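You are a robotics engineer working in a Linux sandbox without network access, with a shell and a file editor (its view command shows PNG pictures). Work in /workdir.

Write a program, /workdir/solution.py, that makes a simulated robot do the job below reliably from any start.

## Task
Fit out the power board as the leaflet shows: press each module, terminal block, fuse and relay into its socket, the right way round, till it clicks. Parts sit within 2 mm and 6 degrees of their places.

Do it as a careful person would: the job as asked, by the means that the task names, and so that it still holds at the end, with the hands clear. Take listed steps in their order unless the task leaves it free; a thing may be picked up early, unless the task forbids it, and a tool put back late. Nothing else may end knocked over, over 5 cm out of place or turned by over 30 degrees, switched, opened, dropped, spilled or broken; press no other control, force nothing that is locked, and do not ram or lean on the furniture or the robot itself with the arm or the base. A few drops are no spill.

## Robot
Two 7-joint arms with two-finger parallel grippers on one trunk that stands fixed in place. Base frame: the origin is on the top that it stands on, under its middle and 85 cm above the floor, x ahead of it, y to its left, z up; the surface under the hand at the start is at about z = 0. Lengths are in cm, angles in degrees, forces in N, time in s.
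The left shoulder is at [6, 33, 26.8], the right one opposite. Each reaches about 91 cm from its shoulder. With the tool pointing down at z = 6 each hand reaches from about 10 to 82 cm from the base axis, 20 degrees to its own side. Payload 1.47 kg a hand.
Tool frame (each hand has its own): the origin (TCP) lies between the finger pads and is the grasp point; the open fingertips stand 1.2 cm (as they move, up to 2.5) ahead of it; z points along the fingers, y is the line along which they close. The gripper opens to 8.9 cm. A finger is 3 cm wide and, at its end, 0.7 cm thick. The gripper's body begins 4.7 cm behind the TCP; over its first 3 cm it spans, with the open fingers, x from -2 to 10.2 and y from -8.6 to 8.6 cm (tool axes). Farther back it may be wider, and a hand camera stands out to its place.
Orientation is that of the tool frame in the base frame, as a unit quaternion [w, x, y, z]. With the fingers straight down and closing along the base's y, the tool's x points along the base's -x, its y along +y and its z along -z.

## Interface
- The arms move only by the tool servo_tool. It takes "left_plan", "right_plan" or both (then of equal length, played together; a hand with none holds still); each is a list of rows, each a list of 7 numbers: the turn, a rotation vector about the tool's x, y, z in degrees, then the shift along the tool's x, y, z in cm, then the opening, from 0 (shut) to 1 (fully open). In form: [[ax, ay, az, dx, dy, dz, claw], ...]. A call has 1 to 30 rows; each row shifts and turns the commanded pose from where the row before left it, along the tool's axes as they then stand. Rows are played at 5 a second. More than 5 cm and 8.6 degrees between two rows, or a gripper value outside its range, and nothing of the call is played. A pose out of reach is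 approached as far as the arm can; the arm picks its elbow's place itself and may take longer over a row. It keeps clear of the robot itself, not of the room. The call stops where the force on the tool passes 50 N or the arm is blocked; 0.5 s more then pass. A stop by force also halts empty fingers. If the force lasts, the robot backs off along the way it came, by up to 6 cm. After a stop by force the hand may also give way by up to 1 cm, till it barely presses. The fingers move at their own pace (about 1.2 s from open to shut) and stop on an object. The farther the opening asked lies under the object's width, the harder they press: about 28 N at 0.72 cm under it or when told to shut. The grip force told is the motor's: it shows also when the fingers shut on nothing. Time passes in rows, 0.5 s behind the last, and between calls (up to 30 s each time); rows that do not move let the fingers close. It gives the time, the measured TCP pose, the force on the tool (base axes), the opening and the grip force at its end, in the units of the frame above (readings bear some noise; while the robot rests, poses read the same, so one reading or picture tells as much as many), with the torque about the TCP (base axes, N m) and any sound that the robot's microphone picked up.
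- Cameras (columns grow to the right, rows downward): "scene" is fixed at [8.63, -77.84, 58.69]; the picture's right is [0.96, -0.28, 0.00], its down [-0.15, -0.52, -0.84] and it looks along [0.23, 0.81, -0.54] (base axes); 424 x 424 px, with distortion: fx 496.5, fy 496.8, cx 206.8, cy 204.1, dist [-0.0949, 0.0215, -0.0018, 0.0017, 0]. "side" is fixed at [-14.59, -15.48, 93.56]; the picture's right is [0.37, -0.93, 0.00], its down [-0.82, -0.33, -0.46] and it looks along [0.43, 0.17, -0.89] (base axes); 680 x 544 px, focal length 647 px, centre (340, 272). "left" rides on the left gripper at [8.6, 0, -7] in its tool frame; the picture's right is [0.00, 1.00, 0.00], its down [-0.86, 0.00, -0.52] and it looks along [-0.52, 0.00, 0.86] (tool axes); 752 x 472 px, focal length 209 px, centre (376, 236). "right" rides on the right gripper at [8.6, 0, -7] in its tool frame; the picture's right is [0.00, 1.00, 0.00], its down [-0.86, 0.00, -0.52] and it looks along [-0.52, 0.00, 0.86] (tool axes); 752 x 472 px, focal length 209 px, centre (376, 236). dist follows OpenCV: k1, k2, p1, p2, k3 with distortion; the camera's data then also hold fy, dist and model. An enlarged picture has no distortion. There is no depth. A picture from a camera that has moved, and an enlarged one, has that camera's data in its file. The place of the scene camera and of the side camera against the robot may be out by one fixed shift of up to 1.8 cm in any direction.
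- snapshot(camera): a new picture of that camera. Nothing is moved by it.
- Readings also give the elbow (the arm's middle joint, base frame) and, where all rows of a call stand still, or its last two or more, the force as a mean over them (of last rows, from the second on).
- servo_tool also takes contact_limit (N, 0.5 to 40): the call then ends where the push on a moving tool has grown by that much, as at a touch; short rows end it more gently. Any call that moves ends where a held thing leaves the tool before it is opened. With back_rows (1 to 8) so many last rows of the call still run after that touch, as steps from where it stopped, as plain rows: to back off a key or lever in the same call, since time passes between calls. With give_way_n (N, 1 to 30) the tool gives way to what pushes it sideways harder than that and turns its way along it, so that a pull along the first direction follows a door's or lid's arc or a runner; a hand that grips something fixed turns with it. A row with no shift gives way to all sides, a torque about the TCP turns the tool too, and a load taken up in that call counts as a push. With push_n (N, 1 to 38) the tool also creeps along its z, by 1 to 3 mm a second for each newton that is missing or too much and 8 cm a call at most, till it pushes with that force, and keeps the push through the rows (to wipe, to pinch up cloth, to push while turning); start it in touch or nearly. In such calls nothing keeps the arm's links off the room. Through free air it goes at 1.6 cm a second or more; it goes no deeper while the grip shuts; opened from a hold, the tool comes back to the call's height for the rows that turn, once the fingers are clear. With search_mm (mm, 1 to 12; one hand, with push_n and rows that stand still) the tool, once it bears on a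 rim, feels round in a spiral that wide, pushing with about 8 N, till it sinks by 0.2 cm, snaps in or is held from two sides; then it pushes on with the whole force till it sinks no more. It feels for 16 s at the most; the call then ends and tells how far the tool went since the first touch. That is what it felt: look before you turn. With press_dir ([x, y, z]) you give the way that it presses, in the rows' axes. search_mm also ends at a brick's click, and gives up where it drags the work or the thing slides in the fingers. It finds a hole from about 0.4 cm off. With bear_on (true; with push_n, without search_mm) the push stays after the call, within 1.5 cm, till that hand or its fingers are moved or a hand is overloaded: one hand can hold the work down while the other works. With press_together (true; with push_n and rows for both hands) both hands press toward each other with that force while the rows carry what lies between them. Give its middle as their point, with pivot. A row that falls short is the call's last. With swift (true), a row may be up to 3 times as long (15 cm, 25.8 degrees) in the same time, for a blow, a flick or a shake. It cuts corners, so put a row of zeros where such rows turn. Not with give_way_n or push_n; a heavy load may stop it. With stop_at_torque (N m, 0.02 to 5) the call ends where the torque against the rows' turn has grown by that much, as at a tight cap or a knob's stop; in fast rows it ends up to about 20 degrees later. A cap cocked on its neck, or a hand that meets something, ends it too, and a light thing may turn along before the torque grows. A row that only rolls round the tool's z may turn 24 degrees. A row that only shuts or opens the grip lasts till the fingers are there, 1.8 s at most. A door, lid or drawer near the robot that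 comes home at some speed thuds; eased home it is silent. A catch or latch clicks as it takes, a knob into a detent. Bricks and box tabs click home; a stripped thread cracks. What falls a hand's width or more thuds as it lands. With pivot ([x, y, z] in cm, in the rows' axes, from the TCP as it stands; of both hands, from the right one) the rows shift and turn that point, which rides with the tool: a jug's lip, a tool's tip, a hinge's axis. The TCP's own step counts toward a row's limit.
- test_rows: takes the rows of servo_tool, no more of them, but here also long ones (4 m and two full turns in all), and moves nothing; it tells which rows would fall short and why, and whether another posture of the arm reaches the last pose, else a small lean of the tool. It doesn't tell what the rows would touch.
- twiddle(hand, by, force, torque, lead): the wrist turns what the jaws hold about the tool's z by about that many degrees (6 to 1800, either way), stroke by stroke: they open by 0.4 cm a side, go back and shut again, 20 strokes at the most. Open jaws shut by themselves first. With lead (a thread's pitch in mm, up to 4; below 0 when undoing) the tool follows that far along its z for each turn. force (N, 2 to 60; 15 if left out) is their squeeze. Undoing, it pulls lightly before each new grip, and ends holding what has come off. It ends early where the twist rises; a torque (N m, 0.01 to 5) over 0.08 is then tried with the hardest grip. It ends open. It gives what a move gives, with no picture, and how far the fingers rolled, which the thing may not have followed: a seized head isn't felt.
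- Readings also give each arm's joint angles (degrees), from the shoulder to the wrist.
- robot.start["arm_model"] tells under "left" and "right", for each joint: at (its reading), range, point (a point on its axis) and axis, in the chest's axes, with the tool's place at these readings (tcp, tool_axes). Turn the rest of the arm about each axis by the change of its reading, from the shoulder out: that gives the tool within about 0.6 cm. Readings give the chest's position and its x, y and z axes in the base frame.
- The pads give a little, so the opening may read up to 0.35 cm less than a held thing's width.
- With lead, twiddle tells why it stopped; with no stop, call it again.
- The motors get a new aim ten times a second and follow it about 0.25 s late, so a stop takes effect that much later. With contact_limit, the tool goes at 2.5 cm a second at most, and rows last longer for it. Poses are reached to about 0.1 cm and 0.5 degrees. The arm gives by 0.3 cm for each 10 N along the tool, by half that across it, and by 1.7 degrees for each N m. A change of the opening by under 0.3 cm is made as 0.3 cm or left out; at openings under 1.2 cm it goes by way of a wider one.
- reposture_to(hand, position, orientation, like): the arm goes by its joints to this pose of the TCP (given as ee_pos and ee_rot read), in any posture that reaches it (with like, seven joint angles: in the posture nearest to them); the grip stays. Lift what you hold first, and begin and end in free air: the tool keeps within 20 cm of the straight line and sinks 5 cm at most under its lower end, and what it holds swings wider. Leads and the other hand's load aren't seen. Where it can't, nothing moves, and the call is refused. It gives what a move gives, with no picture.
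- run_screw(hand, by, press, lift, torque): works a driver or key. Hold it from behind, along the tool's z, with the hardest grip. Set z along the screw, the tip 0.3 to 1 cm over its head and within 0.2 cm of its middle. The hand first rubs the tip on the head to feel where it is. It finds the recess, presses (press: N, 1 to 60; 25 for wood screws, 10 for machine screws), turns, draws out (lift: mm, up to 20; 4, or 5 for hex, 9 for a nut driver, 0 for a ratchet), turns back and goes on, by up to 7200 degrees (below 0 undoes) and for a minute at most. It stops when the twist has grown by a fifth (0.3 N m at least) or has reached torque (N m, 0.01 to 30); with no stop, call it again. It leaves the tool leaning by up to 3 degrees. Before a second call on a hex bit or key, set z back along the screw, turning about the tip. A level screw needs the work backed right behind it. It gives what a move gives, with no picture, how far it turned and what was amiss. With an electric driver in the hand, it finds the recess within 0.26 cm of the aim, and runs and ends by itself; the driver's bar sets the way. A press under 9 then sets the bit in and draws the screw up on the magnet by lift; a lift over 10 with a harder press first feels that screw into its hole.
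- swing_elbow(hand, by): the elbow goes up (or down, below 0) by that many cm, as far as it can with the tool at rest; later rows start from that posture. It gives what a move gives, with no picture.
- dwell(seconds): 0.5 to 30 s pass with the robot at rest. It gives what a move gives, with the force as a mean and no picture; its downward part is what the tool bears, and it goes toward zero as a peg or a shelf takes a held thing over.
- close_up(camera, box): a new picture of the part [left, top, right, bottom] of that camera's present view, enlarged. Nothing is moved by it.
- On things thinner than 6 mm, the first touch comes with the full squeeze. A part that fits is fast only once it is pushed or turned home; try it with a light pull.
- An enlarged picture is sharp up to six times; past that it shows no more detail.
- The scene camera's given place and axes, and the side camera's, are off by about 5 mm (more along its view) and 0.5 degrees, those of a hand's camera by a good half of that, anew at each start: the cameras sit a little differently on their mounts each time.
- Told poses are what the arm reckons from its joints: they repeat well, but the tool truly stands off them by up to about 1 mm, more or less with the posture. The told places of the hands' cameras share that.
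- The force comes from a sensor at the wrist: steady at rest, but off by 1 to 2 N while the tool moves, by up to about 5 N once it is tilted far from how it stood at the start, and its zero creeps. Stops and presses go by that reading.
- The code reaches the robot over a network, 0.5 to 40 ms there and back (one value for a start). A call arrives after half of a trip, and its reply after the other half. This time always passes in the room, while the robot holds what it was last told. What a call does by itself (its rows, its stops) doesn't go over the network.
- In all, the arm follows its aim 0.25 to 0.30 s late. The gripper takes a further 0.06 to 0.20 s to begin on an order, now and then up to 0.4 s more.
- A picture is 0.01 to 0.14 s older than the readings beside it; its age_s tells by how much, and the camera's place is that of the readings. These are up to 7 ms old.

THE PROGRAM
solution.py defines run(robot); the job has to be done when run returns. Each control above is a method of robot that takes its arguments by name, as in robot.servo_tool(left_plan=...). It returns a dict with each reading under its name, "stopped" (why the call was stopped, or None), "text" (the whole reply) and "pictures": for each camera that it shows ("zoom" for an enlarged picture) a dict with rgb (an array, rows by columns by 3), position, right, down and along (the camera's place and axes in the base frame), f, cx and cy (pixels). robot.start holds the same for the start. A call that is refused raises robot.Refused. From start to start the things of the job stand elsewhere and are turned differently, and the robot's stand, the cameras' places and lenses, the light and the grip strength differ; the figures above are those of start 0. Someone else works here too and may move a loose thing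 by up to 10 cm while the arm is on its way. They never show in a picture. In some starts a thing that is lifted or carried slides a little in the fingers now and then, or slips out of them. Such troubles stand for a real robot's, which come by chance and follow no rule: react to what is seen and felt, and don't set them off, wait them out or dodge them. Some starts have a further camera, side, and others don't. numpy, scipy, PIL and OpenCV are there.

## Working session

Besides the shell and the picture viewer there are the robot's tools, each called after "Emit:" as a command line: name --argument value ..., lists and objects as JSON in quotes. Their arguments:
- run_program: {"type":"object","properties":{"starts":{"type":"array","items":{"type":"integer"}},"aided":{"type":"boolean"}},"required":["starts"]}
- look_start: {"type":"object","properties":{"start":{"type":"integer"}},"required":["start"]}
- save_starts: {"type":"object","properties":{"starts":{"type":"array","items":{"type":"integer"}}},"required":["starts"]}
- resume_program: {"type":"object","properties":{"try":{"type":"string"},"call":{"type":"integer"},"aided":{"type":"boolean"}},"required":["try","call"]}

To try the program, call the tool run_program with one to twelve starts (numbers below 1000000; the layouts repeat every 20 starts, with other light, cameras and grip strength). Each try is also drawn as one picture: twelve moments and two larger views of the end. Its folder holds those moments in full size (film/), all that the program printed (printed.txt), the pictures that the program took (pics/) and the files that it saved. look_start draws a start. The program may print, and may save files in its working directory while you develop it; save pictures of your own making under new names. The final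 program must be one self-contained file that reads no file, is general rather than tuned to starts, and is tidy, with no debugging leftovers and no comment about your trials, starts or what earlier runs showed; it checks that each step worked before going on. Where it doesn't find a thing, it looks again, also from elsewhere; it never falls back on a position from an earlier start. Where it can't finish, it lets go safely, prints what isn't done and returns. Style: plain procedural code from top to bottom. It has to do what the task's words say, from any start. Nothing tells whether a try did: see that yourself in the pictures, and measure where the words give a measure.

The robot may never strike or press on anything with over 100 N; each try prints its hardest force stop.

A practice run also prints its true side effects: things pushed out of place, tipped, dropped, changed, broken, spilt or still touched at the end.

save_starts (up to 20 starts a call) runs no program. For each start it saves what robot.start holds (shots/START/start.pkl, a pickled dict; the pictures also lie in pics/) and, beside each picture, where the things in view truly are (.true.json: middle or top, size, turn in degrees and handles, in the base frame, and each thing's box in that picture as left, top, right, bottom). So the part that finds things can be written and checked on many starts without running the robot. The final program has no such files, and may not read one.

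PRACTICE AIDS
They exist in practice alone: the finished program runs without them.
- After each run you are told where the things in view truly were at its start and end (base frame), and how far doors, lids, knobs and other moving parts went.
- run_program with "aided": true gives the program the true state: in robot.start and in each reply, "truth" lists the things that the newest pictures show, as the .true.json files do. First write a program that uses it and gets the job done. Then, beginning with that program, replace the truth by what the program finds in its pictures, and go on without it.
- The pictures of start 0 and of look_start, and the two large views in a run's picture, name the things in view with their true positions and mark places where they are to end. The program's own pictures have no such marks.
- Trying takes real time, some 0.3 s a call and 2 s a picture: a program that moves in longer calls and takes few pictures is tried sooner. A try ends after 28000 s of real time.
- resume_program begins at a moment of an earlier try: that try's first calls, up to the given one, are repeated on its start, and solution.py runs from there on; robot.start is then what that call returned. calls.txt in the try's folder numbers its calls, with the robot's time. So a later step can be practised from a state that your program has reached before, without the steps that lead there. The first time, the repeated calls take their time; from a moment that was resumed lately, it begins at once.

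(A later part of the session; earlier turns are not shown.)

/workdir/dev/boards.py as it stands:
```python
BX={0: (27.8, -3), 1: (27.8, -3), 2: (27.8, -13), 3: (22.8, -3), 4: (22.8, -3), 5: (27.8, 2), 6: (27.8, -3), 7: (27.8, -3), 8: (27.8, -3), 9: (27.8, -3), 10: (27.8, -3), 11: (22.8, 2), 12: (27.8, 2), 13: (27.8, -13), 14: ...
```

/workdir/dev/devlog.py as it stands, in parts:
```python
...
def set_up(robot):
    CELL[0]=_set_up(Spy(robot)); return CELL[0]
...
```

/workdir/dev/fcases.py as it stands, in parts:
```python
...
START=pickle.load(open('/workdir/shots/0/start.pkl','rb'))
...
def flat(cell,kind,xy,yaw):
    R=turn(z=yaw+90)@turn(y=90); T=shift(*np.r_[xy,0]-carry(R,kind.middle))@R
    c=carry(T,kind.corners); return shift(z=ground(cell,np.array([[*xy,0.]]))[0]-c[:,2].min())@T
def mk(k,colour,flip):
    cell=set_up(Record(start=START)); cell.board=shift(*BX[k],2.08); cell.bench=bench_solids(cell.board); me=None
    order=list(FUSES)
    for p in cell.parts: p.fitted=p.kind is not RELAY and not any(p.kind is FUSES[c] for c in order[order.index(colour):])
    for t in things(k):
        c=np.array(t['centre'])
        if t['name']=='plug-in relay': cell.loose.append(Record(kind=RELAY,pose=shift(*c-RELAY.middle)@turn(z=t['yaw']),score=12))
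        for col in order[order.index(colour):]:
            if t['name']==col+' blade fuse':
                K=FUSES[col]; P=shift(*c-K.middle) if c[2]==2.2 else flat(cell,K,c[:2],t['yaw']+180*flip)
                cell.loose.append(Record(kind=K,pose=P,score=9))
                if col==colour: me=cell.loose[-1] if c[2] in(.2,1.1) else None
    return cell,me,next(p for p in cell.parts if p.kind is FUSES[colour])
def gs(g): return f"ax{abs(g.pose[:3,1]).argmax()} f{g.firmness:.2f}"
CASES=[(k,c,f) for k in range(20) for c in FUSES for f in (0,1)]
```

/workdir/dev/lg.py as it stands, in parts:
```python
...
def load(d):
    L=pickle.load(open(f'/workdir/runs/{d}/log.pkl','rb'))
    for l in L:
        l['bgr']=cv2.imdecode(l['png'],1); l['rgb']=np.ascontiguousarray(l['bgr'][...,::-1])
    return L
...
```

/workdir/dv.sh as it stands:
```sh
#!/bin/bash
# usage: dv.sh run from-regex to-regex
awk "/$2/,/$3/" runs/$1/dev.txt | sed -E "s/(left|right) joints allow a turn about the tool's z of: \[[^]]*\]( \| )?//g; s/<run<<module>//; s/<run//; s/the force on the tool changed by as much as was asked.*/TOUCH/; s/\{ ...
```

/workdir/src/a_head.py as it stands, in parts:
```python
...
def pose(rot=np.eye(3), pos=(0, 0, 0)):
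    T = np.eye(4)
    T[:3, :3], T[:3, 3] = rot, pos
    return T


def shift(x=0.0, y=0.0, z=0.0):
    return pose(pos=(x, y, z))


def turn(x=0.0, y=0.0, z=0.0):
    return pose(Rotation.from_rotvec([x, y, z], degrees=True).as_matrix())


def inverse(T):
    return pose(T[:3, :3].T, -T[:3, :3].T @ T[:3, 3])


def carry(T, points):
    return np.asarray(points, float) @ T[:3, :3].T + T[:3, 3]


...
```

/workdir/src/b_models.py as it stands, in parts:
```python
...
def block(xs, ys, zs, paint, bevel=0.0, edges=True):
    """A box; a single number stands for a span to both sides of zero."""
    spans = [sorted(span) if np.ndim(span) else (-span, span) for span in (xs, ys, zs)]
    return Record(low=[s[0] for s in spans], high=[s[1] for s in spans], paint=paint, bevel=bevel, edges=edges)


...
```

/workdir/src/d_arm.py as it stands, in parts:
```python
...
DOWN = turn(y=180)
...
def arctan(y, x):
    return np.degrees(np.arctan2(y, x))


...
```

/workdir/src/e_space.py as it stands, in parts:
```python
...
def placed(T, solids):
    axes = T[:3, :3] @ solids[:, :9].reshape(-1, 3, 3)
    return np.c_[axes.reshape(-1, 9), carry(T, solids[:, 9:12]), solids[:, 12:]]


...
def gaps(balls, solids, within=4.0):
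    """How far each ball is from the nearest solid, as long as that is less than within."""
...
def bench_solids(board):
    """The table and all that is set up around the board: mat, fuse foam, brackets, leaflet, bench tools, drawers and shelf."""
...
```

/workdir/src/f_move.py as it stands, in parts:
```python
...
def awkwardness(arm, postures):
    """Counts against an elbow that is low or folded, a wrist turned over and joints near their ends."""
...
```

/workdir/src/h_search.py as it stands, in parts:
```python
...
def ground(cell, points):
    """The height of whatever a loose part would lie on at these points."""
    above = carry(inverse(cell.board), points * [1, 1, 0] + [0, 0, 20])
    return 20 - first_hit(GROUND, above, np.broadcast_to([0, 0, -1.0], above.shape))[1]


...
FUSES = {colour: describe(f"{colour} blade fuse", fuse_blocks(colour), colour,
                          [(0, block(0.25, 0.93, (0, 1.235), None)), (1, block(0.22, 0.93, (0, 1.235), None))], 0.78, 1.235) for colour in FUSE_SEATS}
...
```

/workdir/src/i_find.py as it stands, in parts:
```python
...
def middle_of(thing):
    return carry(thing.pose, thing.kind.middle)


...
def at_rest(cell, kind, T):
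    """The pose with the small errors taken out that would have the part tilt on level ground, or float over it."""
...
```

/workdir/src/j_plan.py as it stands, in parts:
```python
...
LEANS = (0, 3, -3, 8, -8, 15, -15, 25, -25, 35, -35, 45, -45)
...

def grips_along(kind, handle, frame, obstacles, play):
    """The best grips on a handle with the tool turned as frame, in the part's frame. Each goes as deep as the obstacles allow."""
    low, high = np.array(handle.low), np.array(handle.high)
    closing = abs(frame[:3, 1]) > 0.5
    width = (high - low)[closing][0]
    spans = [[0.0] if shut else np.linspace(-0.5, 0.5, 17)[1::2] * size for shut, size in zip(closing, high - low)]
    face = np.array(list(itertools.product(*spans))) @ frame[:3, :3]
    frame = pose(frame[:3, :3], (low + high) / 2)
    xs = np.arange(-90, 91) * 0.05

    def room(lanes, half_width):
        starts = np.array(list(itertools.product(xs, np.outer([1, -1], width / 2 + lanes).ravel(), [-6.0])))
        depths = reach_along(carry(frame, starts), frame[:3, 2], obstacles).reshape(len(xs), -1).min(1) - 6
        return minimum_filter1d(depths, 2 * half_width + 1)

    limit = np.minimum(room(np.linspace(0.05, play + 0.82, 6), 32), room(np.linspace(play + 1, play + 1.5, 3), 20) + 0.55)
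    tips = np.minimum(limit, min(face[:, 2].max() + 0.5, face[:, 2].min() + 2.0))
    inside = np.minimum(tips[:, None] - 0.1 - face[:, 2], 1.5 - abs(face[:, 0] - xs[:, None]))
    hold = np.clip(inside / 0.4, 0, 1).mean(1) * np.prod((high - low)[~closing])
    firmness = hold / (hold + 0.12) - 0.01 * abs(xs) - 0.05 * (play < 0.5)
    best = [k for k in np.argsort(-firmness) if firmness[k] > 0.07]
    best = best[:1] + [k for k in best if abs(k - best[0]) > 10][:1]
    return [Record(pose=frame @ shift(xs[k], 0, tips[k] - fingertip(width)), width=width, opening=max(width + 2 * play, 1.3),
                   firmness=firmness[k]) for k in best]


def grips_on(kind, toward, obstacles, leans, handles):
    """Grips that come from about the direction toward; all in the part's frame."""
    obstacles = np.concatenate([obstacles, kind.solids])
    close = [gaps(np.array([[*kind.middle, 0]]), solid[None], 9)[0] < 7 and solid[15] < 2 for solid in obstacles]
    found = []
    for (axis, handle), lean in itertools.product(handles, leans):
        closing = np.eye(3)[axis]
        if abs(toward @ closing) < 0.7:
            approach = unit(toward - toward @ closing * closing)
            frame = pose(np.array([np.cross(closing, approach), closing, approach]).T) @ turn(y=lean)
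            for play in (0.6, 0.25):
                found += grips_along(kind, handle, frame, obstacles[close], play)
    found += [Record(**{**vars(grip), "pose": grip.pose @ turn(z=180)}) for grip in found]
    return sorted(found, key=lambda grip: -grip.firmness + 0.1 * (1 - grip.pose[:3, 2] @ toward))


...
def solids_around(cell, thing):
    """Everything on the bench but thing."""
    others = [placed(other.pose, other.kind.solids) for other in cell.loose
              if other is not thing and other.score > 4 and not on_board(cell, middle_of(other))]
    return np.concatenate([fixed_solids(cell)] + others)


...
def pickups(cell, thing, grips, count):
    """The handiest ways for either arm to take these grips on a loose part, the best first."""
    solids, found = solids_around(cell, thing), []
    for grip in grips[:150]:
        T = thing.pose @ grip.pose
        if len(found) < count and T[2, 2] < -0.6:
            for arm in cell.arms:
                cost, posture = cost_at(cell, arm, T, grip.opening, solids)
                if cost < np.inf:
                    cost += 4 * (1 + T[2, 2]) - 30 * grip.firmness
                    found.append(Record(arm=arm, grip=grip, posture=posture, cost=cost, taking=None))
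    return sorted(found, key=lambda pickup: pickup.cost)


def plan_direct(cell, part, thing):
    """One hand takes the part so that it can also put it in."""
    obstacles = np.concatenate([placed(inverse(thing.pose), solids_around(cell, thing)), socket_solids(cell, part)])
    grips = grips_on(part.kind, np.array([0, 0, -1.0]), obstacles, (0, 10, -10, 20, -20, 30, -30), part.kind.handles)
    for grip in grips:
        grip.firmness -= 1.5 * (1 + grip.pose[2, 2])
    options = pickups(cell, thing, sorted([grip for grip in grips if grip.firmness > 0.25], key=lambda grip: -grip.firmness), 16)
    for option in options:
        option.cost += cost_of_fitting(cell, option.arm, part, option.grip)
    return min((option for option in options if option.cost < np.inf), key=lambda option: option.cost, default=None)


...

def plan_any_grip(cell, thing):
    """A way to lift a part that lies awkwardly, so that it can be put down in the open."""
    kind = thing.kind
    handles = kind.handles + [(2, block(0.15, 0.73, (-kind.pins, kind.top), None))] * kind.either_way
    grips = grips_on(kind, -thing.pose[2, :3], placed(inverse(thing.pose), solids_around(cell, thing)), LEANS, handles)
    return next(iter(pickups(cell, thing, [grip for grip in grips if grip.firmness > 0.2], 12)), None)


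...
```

```bash
cd /workdir/dev && cat > t_f2.py <<'EOF'
from fcases import *
for run,k,col in (('42',2,'blue'),('43',3,'blue'),('43',3,'yellow'),('44',4,'red'),('44',4,'blue'),('41',1,'red')):
    L=pickle.load(open(f'/workdir/runs/018_start{run}/log.pkl','rb'))
    ls=[l for l in L if l['tag']==col+' blade fuse' and l['caller'].startswith('inspect') and l['fits']]
    cell,me,part=mk(k,col,0); out=[]
    for l in ls[1:12:3]:
        cell.board=l['board']; cell.bench=bench_solids(cell.board); raw=l['fits'][-1][1]; me.pose=at_rest(cell,me.kind,raw)
        c=carry(me.pose,me.kind.corners); g=plan_any_grip(cell,me)
        out.append(f"{middle_of(me).round(1)} tilt{np.degrees(np.arccos(abs(me.pose[2,0]))):.0f} afloat{(c[:,2]-ground(cell,c)).min():.2f} {gs(g.grip) if g else None}")
    print(run,col,cell.board[:3,3].round(2),'\n    '+'\n    '.join(out))
EOF
python3 t_f2.py; cd ..; for r in 42 43 44; do grep -E "=====|PLAN plan_(any_grip|push) [lr]|PLAN plan_handover [lr]|SETBACK" runs/018_start$r/dev.txt | grep -v "neither\|RESULT" | awk '/===== red/{p=1} p' | cut -c1-130 | head -14; echo; done
```

```text
42 blue [ 27.84 -13.01   2.14] 
    [17.5  0.2  0.3] tilt3 afloat0.00 None
    [17.5  0.2  0.4] tilt5 afloat0.00 ax2 f0.40
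    [17.5  0.2  0.3] tilt3 afloat0.00 None
    [17.5  0.2  0.3] tilt3 afloat0.00 None
43 blue [22.71 -3.06  2.08] 
    [5.  7.1 0.2] tilt3 afloat0.00 None
    [5.  7.2 0.2] tilt3 afloat0.00 None
    [5.  7.1 0.2] tilt3 afloat0.00 None
    [5.  7.2 0.2] tilt3 afloat0.00 None
43 yellow [22.71 -3.06  2.08] 
    [17.5 24.1  0.2] tilt3 afloat0.00 None
    [15.3 24.   0.2] tilt3 afloat0.00 None
    [15.4 24.1  0.2] tilt3 afloat0.00 None
    [15.3 24.   0.2] tilt3 afloat0.00 None
44 red [22.8  -3.03  2.08] 
    [20.5 15.2  1.1] tilt3 afloat0.00 ax2 f0.24
    [20.6 15.2  1.1] tilt3 afloat-0.00 ax2 f0.24
    [20.5 15.2  1.1] tilt3 afloat-0.00 ax2 f0.24
    [20.5 15.2  1.1] tilt3 afloat0.00 ax2 f0.24
44 blue [22.8  -3.03  2.08] 
    [11.4  7.7  0.2] tilt3 afloat0.00 None
    [11.   5.5  0.2] tilt3 afloat0.00 None
    [11.   5.5  0.2] tilt3 afloat0.00 None
    [11.   5.5  0.2] tilt3 afloat0.00 None
41 red [27.83 -3.    2.12] 
    [25.5 17.2  1.2] tilt3 afloat0.00 ax2 f0.24
    [26.  18.7  1.2] tilt3 afloat0.00 ax2 f0.24
    [25.9 18.7  1.2] tilt3 afloat0.00 ax2 f0.24
    [26.  18.7  1.2] tilt3 afloat0.00 ax2 f0.24
===== red blade fuse t 368.8 call 305
===== blue blade fuse t 473.0 call 386
PLAN plan_any_grip right ax2 w1.89/2.4 f0.40 tip [-0.17  1.22  0.29] z [-1.    0.08  0.  ] cost -9.5 0.3s
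SETBACK __init__<grasp<pick_up the fingers met something on their way to the blue blade fuse
===== yellow blade fuse t 597.8 call 480
PLAN plan_push right [20.64 14.51  2.66] [-2.44 -0.89  0.  ] 1.3s
PLAN plan_any_grip right ax1 w1.86/3.1 f0.61 tip [0.25 0.   1.01] z [ 1.    0.   -0.05] cost -15.7 0.5s
PLAN plan_handover right ax1 w1.86/3.1 f0.28 tip [-0.15  0.   -1.04] z [-1.    0.   -0.05] cost -18.2 2.4s 
===== plug-in relay t 785.4 call 627
===== plug-in relay t 850.8 call 686
===== blue blade fuse t 912.3 call 743

===== red blade fuse t 376.8 call 312
PLAN plan_any_grip right ax1 w1.86/3.1 f0.52 tip [-0.29  0.    1.75] z [-1.    0.   -0.05] cost -15.3 0.3s
PLAN plan_handover right ax1 w1.86/3.1 f0.28 tip [ 0.15  0.   -1.04] z [ 1.    0.   -0.05] cost -16.0 1.8s 
===== blue blade fuse t 497.7 call 412
===== yellow blade fuse t 605.0 call 496
PLAN plan_push right [20.42 24.09  2.59] [-2.6  0.   0. ] 0.7s
===== plug-in relay t 763.7 call 596
===== plug-in relay t 818.4 call 649
===== blue blade fuse t 880.5 call 705
===== yellow blade fuse t 985.1 call 790

===== red blade fuse t 495.8 call 411
===== blue blade fuse t 591.3 call 481
PLAN plan_push right [11.94 10.51  2.59] [-0.45 -2.56  0.  ] 0.9s
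===== yellow blade fuse t 751.3 call 584
PLAN plan_any_grip right ax1 w1.86/3.1 f0.28 tip [0.12 0.   1.82] z [-0.98  0.    0.21] cost -5.9 0.8s
PLAN plan_handover right ax1 w1.86/3.1 f0.28 tip [-0.15  0.   -1.04] z [-1.    0.   -0.05] cost -14.5 2.0s 
===== plug-in relay t 891.8 call 689
===== plug-in relay t 952.2 call 746
PLAN plan_handover right ax1 w2.78/4.0 f0.92 tip [-0.81  0.   -0.26] z [-1.    0.    0.05] cost -39.3 2.9s 
===== red blade fuse t 1036.4 call 818
===== blue blade fuse t 1144.3 call 890
```

```bash
cd /workdir && python3 - <<'EOF'
p='src/j_plan.py'; s=open(p).read()
s=s[:s.index('def plan_any_grip(')]+'''def plan_pinch(cell, thing):
    """A way to lift a part that lies awkwardly: the fingers close level, if need be across its corners."""
    kind, solids, grips = thing.kind, solids_around(cell, thing), []
    solids = solids[[gaps(np.array([[*middle_of(thing), 0]]), solid[None], 9)[0] < 7 and solid[15] < 2 for solid in solids]]
    flattest = thing.pose[:2, abs(thing.pose[2, :3]).argmin()]
    for yaw in arctan(flattest[1], flattest[0]) + np.arange(0, 180, 10):
        level = shift(*carry(thing.pose, kind.body)) @ turn(z=yaw)
        x, y, z = carry(inverse(level) @ thing.pose, kind.corners).T
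        handle = block(0.45, (y.min(), y.max()), (z.min(), min(z.max(), 0.3)), None)
        askew = np.degrees(np.arccos(min(abs(level[:3, 1] @ thing.pose[:3, :3]).max(), 1)))
        for lean, play in itertools.product(LEANS, (0.6, 0.25)):
            for grip in grips_along(handle, DOWN @ turn(y=lean), placed(inverse(level), solids), play):
                firmness = grip.firmness - 0.006 * askew
                grips += [Record(**{**vars(grip), "pose": inverse(thing.pose) @ level @ grip.pose @ turn(z=flip), "firmness": firmness})
                          for flip in (0, 180) if grip.firmness > 0.2]
    return next(iter(pickups(cell, thing, sorted(grips, key=lambda grip: -grip.firmness), 16)), None)
'''
s=s.replace('def grips_along(kind, handle,','def grips_along(handle,').replace('grips_along(kind, handle,','grips_along(handle,')
s=s.replace('for grip in grips[:150]:','for grip in grips[:600]:')
s=s.replace('def grips_on(kind, toward, obstacles, leans, handles):','def grips_on(kind, toward, obstacles, leans):').replace('itertools.product(handles, leans)','itertools.product(kind.handles, leans)').replace(', part.kind.handles)',')')
open(p,'w').write(s)
EOF
cd dev && python3 - <<'EOF'
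s=open('fcases.py').read()
s=s.replace("R=turn(z=yaw+90)@turn(y=90);","R=turn(z=yaw+90)@turn(y=87);").replace("set_up(Record(start=START))","set_up(Record(start=START))")
open('fcases.py','w').write(s)
EOF
cat > t_f1.py <<'EOF'
from fcases import *
def ps(g,me):
    T=me.pose@g.grip.pose
    return 'P%.2f/a%.0f/l%.0f/k%.0f'%(g.grip.firmness,np.degrees(np.arccos(min(1,abs(g.grip.pose[:3,1]).max()))),np.degrees(np.arccos(min(1,-T[2,2]))),awkwardness(g.arm,g.posture[None])[0])
def job(a):
    cell,me,part=mk(*a)
    if me is None: return None
    g=plan_pinch(cell,me)
    return ps(g,me) if g else '----'
if __name__=='__main__':
    K=FUSES['red']; print(K.rests_on)
    R=dict(zip(CASES,Pool(2).map(job,CASES)))
    for k in range(20): print(k,BX[k],' | '.join(f"{c[:3]} {R[k,c,0]} {R[k,c,1]}" for c in FUSES if R[k,c,0]))
EOF
time python3 t_f1.py
```

```text
[[-0.999  0.    -0.051]
 [-0.999  0.    -0.051]
 [-0.    -0.999 -0.032]
 [-0.    -0.999 -0.032]
 [ 0.     0.999 -0.032]
 [ 0.     0.999 -0.032]
 [ 0.999 -0.    -0.051]
 [ 0.999 -0.    -0.051]
 [-0.    -0.    -1.   ]
 [-0.    -0.    -1.   ]
 [-0.    -0.     1.   ]
 [-0.    -0.     1.   ]
 [-0.    -0.     1.   ]
 [-0.    -0.     1.   ]
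 [-0.    -0.     1.   ]
 [-0.    -0.     1.   ]]
0 (27.8, -3) blu P0.60/a3/l0/k0 P0.60/a3/l0/k0
1 (27.8, -3) red P0.60/a3/l0/k0 P0.60/a3/l0/k0 | yel P0.61/a0/l0/k2 P0.62/a0/l0/k2
2 (27.8, -13) blu P0.51/a10/l0/k2 P0.49/a20/l0/k2 | yel P0.61/a0/l0/k0 P0.62/a0/l0/k0
3 (22.8, -3) red P0.48/a20/l0/k0 P0.54/a10/l0/k0 | blu P0.27/a0/l25/k0 P0.27/a0/l25/k0 | yel P0.60/a3/l0/k1 P0.60/a3/l0/k1
4 (22.8, -3) red P0.60/a3/l0/k0 P0.60/a3/l0/k0 | blu P0.50/a20/l0/k0 P0.49/a20/l0/k0 | yel P0.39/a10/l8/k1 P0.38/a0/l15/k1
5 (27.8, 2) yel P0.60/a3/l0/k1 P0.60/a3/l0/k1
6 (27.8, -3) yel P0.61/a0/l0/k1 P0.62/a0/l0/k1
7 (27.8, -3) yel P0.59/a3/l0/k0 P0.59/a3/l0/k0
8 (27.8, -3) red P0.61/a0/l0/k0 P0.58/a0/l0/k0 | blu P0.54/a10/l0/k0 P0.61/a0/l0/k0 | yel P0.62/a0/l0/k2 P0.62/a0/l0/k2
9 (27.8, -3) red P0.62/a0/l0/k0 P0.62/a0/l0/k0 | blu P0.62/a0/l0/k0 P0.62/a0/l0/k0 | yel P0.61/a0/l0/k2 P0.62/a0/l0/k2
10 (27.8, -3) red P0.60/a3/l0/k0 P0.60/a3/l0/k0 | yel P0.62/a0/l0/k0 P0.62/a0/l0/k0
11 (22.8, 2) red P0.55/a10/l0/k0 P0.55/a10/l0/k0 | blu P0.59/a3/l0/k0 P0.59/a3/l0/k0 | yel P0.21/a20/l15/k1 P0.24/a30/l8/k1
12 (27.8, 2) blu P0.54/a10/l0/k0 P0.48/a20/l0/k0 | yel P0.60/a3/l0/k3 P0.60/a3/l0/k3
13 (27.8, -13) yel P0.62/a0/l0/k0 P0.62/a0/l0/k0
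14 (27.8, -3) red P0.62/a0/l0/k0 P0.61/a0/l0/k0 | blu P0.55/a10/l0/k0 P0.61/a0/l0/k0 | yel P0.61/a0/l0/k1 P0.57/a0/l0/k1
15 (27.8, -3) red P0.60/a3/l0/k0 P0.60/a3/l0/k0 | yel P0.60/a3/l0/k0 P0.60/a3/l0/k0
16 (27.8, -3) yel P0.27/a0/l25/k0 P0.27/a0/l25/k0
17 (27.8, -13) yel P0.62/a0/l0/k0 P0.62/a0/l0/k0
18 (22.8, -8) red P0.62/a0/l0/k0 P0.62/a0/l0/k0 | blu P0.60/a3/l0/k1 P0.60/a3/l0/k1 | yel P0.59/a0/l0/k0 P0.61/a0/l0/k0
19 (22.8, -8) blu P0.45/a20/l0/k0 P0.51/a10/l0/k0 | yel P0.62/a0/l0/k1 P0.62/a0/l0/k0
real	1m39.190s
user	2m43.459s
sys	0m2.916s
```

```bash
cd /workdir && ./dv.sh 018_start47 "did not go home" "===== RESULT driver" 150 | grep -E "pose_in driver|scan<" | head -12; python3 - <<'EOF'
import pickle
L=pickle.load(open('/workdir/runs/018_start47/log.pkl','rb'))
print([(n,l['caller'][:4],[(f[0][:3]) for f in l['fits']][:3]) for n,l in enumerate(L) if 65<n<82])
EOF
./dv.sh 018_start47 "===== yellow" "RESULT" 190 | grep -E "PLAN|SETBACK|grasp<|pose_in yellow blade fuse \[[0-9]+,|taking" | head -40
```

```text
[(66, 'scan', ['lar', 'lar', 'sma']), (67, 'scan', []), (68, 'scan', ['lar', 'lar', 'sma']), (69, 'scan', ['lar', 'sma', 'plu']), (70, 'scan', ['red', 'plu', 'plu']), (71, 'scan', ['blu', 'yel', 'yel']), (72, 'scan', ['dri', 'red', 'blu']), (73, 'scan', ['yel', 'yel', 'plu']), (74, 'scan', ['lar', 'lar', 'sma']), (75, 'scan', ['dri', 'dri', 'lar']), (76, 'scan', ['dri', 'lar', 'sma']), (77, 'scan', ['dri', 'lar', 'sma']), (78, 'scan', ['lar', 'lar', 'sma']), (79, 'scan', ['lar', 'lar', 'sma']), (80, 'scan', ['dri', 'red', 'blu']), (81, 'scan', ['dri', 'red', 'blu'])]
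 pose_in yellow blade fuse [200, 201] [24.95 17.64 1.19] tilt 89 score 9.4 merit 0.30 lead 1.1
 pose_in yellow blade fuse [200, 201, 202] [24.97 17.64 1.17] tilt 89 score 14.3 merit 0.32 lead 5.7
PLAN plan_direct none 0.8s
PLAN plan_handover none 0.6s
PLAN plan_any_grip none 0.4s
PLAN plan_push right [26.1 15.43 3.49] [0.45 2.56 0. ] 0.7s
 pose_in yellow blade fuse [206, 207] [25.05 19.83 1.17] tilt 87 score 11.9 merit 0.37 lead 3.9
PLAN plan_direct none 0.7s
PLAN plan_handover none 0.6s
PLAN plan_any_grip right ax2 w1.89/3.1 f0.27 tip [-0.11 -0.45 0.29] z [-1. -0. 0.] cost -7.1 0.4s
#797 t1205.4 grasp<pick_up<fit_once r cl3 [25.5 20.02 3.59] F [0.9 0.1 0.1] w 3.08 g 0.2 
#798 t1207.1 set_fingers<grasp<pick_up r [25.51 20. 3.74] F [ 0.8 -1.3 3.1] w 1.12 g 0.3 
#799 t1208.3 set_fingers<grasp<pick_up r [25.45 19.92 3.53] F [ 1.2 0.2 -0.1] w 3.04 g 0.0 
SETBACK __init__<grasp<pick_up the yellow blade fuse did not come squarely between the fingers
 pose_in yellow blade fuse [212, 213] [25.09 20.18 1.27] tilt 86 score 11.8 merit 0.37 lead 4.2
PLAN plan_direct none 0.7s
PLAN plan_handover none 0.5s
PLAN plan_any_grip right ax2 w1.89/3.1 f0.31 tip [0.12 0.4 0.29] z [1. 0. 0.] cost -8.1 0.3s
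#826 t1258.7 grasp<pick_up<fit_once r cl3 [25.51 20.32 3.75] F [1.2 0.4 0.2] w 3.04 g 0.1 
#827 t1261.1 grasp<pick_up<fit_once r cl2 [25.47 20.35 3.43] F [1.2 0.2 0.3] w 3.04 g 0.0 stopped in row 9 (right hand): TOUCH
#828 t1263.0 set_fingers<grasp<pick_up r [25.45 20.3 3.49] F [1. 2.6 2.4] w 1.89 g 22.2 
 pose_in yellow blade fuse [217, 218] [30.85 16.11 1.14] tilt 87 score 12.2 merit 0.38 lead 4.3
PLAN plan_direct none 0.7s
PLAN plan_handover none 0.6s
PLAN plan_any_grip right ax2 w1.89/3.1 f0.24 tip [ 0.09 -0.55 0.29] z [ 1. -0. 0.] cost -6.1 0.5s
#852 t1301.7 grasp<pick_up<fit_once r cl3 [30.7 16.59 3.54] F [1. 0.4 0. ] w 3.08 g 0.2 
#853 t1303.4 set_fingers<grasp<pick_up r [30.69 16.59 3.52] F [1.1 0.4 0.1] w 1.89 g 21.6 
 pose_in yellow blade fuse [222, 223] [30.88 16.05 1.1 ] tilt 87 score 9.6 merit 0.28 lead 3.2
PLAN plan_direct none 0.8s
PLAN plan_handover none 0.7s
PLAN plan_any_grip right ax2 w1.89/3.1 f0.24 tip [ 0.09 -0.55 0.29] z [ 1. -0. 0.] cost -6.0 0.5s
#878 t1340.8 grasp<pick_up<fit_once r cl3 [30.72 16.46 3.52] F [ 1. 0.3 -0.1] w 3.08 g 0.1 
#879 t1342.5 set_fingers<grasp<pick_up r [30.7 16.46 3.5 ] F [ 1. 0.3 -0.2] w 1.89 g 19.3 
 pose_in yellow blade fuse [227, 228] [30.89 16.11 1.22] tilt 88 score 11.9 merit 0.36 lead 5.6
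PLAN plan_direct none 0.9s
PLAN plan_handover none 0.7s
PLAN plan_any_grip left ax2 w1.89/3.1 f0.24 tip [-0.09 0.55 0.29] z [-1. 0. 0.] cost -4.8 0.6s
#909 t1390.5 grasp<pick_up<fit_once l cl3 [30.67 16.64 3.84] F [-0.1 -0.1 -0.5] w 3.04 g 0.0 
#910 t1393.1 grasp<pick_up<fit_once l cl2 [30.7 16.6 3.47] F [0.1 0.1 0. ] w 3.04 g 0.1 stopped in row 9 (left hand): TOUCH
#911 t1394.8 set_fingers<grasp<pick_up l [30.64 16.56 3.46] F [-0.1 -0.2 -0.5] w 1.84 g 16.5 
```

```bash
cd /workdir && wc -l src/*.py && cat mk.sh
```

```text
    53 src/a_head.py
    49 src/b_models.py
    76 src/b_models2.py
   151 src/c_fit.py
    71 src/d_arm.py
   138 src/e_space.py
   263 src/f_move.py
   115 src/g_board.py
   259 src/h_search.py
   161 src/i_find.py
   226 src/j_plan.py
   161 src/k_handle.py
   116 src/l_fit.py
   107 src/m_run.py
  1946 total
#!/bin/bash
# usage: mk.sh [dev files to append]
cd /workdir; cat src/[a-z]_*.py > solution.py; for f in "$@"; do echo >> solution.py; cat dev/$f >> solution.py; done; python3 -m py_compile solution.py && wc -l solution.py
```

```bash
cd /workdir && cat src/a_head.py src/b_models.py src/b_models2.py
```

```text
"""Fits out the power board in the leaflet's order: modules, terminal blocks, fuses, relays.

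Lengths are in cm and angles in degrees. A pose is a 4 x 4 matrix.
"""
import functools
import itertools
from types import SimpleNamespace as Record

import cv2
import numpy as np
from scipy.ndimage import minimum_filter1d
from scipy.optimize import least_squares
from scipy.spatial import ConvexHull
from scipy.spatial.transform import Rotation


# ---------------------------------------------------------------- poses

def pose(rot=np.eye(3), pos=(0, 0, 0)):
    T = np.eye(4)
    T[:3, :3], T[:3, 3] = rot, pos
    return T


def shift(x=0.0, y=0.0, z=0.0):
    return pose(pos=(x, y, z))


def turn(x=0.0, y=0.0, z=0.0):
    return pose(Rotation.from_rotvec([x, y, z], degrees=True).as_matrix())


def inverse(T):
    return pose(T[:3, :3].T, -T[:3, :3].T @ T[:3, 3])


def carry(T, points):
    return np.asarray(points, float) @ T[:3, :3].T + T[:3, 3]


def turn_vector(rot):
    return Rotation.from_matrix(rot).as_rotvec(degrees=True)


def unit(v):
    return v / (np.linalg.norm(v, axis=-1, keepdims=True) + 1e-12)


def apart(A, B):
    """Distance and angle between two poses."""
    return np.linalg.norm(A[:3, 3] - B[:3, 3]), np.linalg.norm(turn_vector(A[:3, :3].T @ B[:3, :3]))


# ---------------------------------------------------------------- what the kit looks like

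PAINTS = {"bench": (120, 120, 120), "black": (30, 30, 30), "hole": (5, 5, 5), "white": (220, 220, 220), "metal": (150, 150, 150),
          "print": (90, 90, 90), "gold": (124, 86, 30), "yellow": (170, 115, 12), "red": (175, 22, 14), "blue": (28, 55, 126),
          "purple": (60, 36, 84), "green": (45, 130, 50), "pcb green": (18, 75, 35)}
PAINT_INDEX = {name: k for k, name in enumerate(PAINTS)}


def edge_colour(inner, outer):
    """The direction in colour space along which an edge between two paints is looked for."""
    change = np.subtract(PAINTS[inner], PAINTS[outer], dtype=float)
    brightness = 0.3
    if "print" in (inner, outer) or (outer == "bench" and inner not in ("black", "white", "hole", "metal")):
        brightness = 0.0
    return unit(change - (1 - brightness) * change.mean())


EDGE_COLOUR = np.array([[edge_colour(inner, outer) for outer in PAINTS] for inner in PAINTS])


def block(xs, ys, zs, paint, bevel=0.0, edges=True):
    """A box; a single number stands for a span to both sides of zero."""
    spans = [sorted(span) if np.ndim(span) else (-span, span) for span in (xs, ys, zs)]
    return Record(low=[s[0] for s in spans], high=[s[1] for s in spans], paint=paint, bevel=bevel, edges=edges)


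def about(middle, half):
    return middle - half, middle + half


def build_model(blocks, spacing=0.12):
    """The boxes as arrays, with points spread along their edges."""
    model = Record(low=np.array([b.low for b in blocks], float), high=np.array([b.high for b in blocks], float),
                   paint=np.array([PAINT_INDEX[b.paint] for b in blocks]), bevel=np.array([b.bevel for b in blocks]))
    rows = []
    for k, b in enumerate(blocks):
        size = model.high[k] - model.low[k]
        for axis, side1, side2 in itertools.product(range(3), (0, 1), (0, 1)):
            count = int((size[axis] - 2 * b.bevel) / spacing) if b.edges else 0
            face1, face2 = np.eye(3)[(axis + 1) % 3], np.eye(3)[(axis + 2) % 3]
            for n in range(count):
                along = (b.bevel + (n + 0.5) / count * (size[axis] - 2 * b.bevel)) * np.eye(3)[axis]
                point = model.low[k] + along + size * (side1 * face1 + side2 * face2)
                rows.append([*point, *face1 * (2 * side1 - 1), *face2 * (2 * side2 - 1), k])
    rows = np.array(rows).reshape(-1, 10)
    model.edge = Record(point=rows[:, :3], face1=rows[:, 3:6], face2=rows[:, 6:9], box=rows[:, 9].astype(int))
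    return model


# The board's frame: origin in the middle of its top face, x toward the relays, y toward the red fuse.
# A part's frame: origin in the middle of the face that comes to rest on its socket, axes as the board's once fitted.
RELAY_SEATS = [(3.4, 6.6, 1.3), (3.4, 1.6, 1.3)]
FUSE_SEATS = {"red": (-0.8, 7.0, 0.9), "blue": (-0.8, 3.8, 0.9), "yellow": (-0.8, 0.6, 0.9)}
TERMINAL_SEATS = {2: (-4.4, 5.6, 0.8), 4: (-4.4, -1.2, 0.8)}
DRIVER_SEAT, CONTROLLER_SEAT = (3.2, -3.0, 0.85), (1.4, -7.2, 0.85)


def board_blocks():
    blocks = [block(5.89, 9.19, (-0.16, 0), "pcb green"), block(about(-0.6, 0.3), about(-3.4, 0.39), (0, 0.12), "black")]
    for x, y, top in RELAY_SEATS:
        blocks += [block(about(x, 1.49), about(y, 1.49), (0, top), "black"),
                   block((x - 1.458, x - 1.268), about(y, 1.31), (top, top + 0.003), "white"),
                   block((x - 1.5, x - 1.49), about(y, 1.31), (0.76, 1.19), "white")]
    for colour, (x, y, top) in FUSE_SEATS.items():
        blocks += [block(about(x, 0.445), about(y, 1.09), (0, top - 0.01), "black"),
                   block((x - 1.157, x - 0.543), about(y, 1.105), (0, 0.004), colour)]
    for poles, (x, y, top) in TERMINAL_SEATS.items():
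        blocks += [block(about(x, 0.57), about(y, 0.254 * poles + 0.17), (0, top), "green"),
                   block(about(x, 0.373), about(y, 0.254 * poles - 0.026), (top, top + 0.003), "hole")]
    for (x, y, top), length, row in ((DRIVER_SEAT, 1.1, 0.635), (CONTROLLER_SEAT, 1.99, 0.762)):
        blocks += [block(about(x, length), about(y + row, 0.21), (0, top), "yellow"),
                   block(about(x, length), about(y - row, 0.21), (0, top), "black")]
    return blocks


def pin_rows(count, row):
    blocks = []
    for y, paint in ((row, "yellow"), (-row, "black")):
        blocks.append(block(0.127 * count, about(y, 0.125), (0, 0.25), paint))
        blocks += [block(about(0.254 * (k - (count - 1) / 2), 0.032), about(y, 0.032), (-0.6, 0), "gold") for k in range(count)]
    return blocks


def controller_blocks():
    return [block(2.07, 0.905, (0.25, 0.41), "blue"), block(1.91, (0.625, 0.906), (0.41, 0.414), "yellow"),
            block((1.265, 2.15), 0.38, (0.41, 0.79), "metal", 0.05),
            block(about(-0.3, 0.36), 0.36, (0.41, 0.525), "black")] + pin_rows(15, 0.762)


def driver_blocks():
    return [block(1.185, 0.785, (0.25, 0.41), "purple"), block(1.025, (0.5, 0.786), (0.41, 0.414), "yellow"),
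            block(0.455, 0.45, (0.5, 1.4), "metal"),
            block(about(-0.85, 0.14), 0.14, (0.41, 0.53), "metal", edges=False)] + pin_rows(8, 0.635)


def terminal_blocks(poles):
    half = 0.254 * poles
    blocks = [block(0.75, half + 0.06, (0, 1.2), "green", 0.05), block(0.355, half - 0.045, (-0.69, 0), "green"),
              block(0.275, half - 0.125, (-0.8, -0.69), "green")]
    for y in 0.508 * np.arange(poles) + 0.254 - half:
        blocks += [block((-0.753, -0.75), about(y, 0.17), (0.3, 0.8), "black"),
                   block(about(-0.3, 0.17), about(y, 0.17), (1.2, 1.21), "metal", edges=False),
                   block(about(-0.3, 0.035), about(y, 0.16), (1.21, 1.215), "black")]
    return blocks


def fuse_blocks(colour):
    blocks = [block(0.2, 0.915, (0, 1.04), colour, 0.03), block(0.253, 0.948, (1.04, 1.235), colour, 0.03),
              block(0.16, 0.28, (1.235, 1.238), "print", edges=False)]
    for side in (1, -1):
        blocks += [block(0.04, (side * 0.2, side * 0.73), (-0.65, 0), "metal"),
                   block(0.08, about(side * 0.68, 0.09), (1.235, 1.238), "metal")]
    return blocks


def relay_blocks():
    return [block(1.39, 1.39, (0, 2.49), "black", 0.1), block((-1.27, -0.79), 1.215, (2.49, 2.493), "white"),
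            block((-1.393, -1.39), 1.215, (0.19, 0.67), "white"), block((-0.35, 0.65), 1.05, (2.49, 2.492), "print", edges=False),
            block(about(0.85, 0.04), 0.325, (-1.1, 0), "gold"), block(about(-0.9, 0.325), 0.04, (-1.1, 0), "gold"),
            block(0.325, about(0.9, 0.04), (-1.1, 0), "gold"), block(0.325, about(-0.9, 0.04), (-1.1, 0), "gold")]


BOARD = build_model(board_blocks(), 0.2)
```

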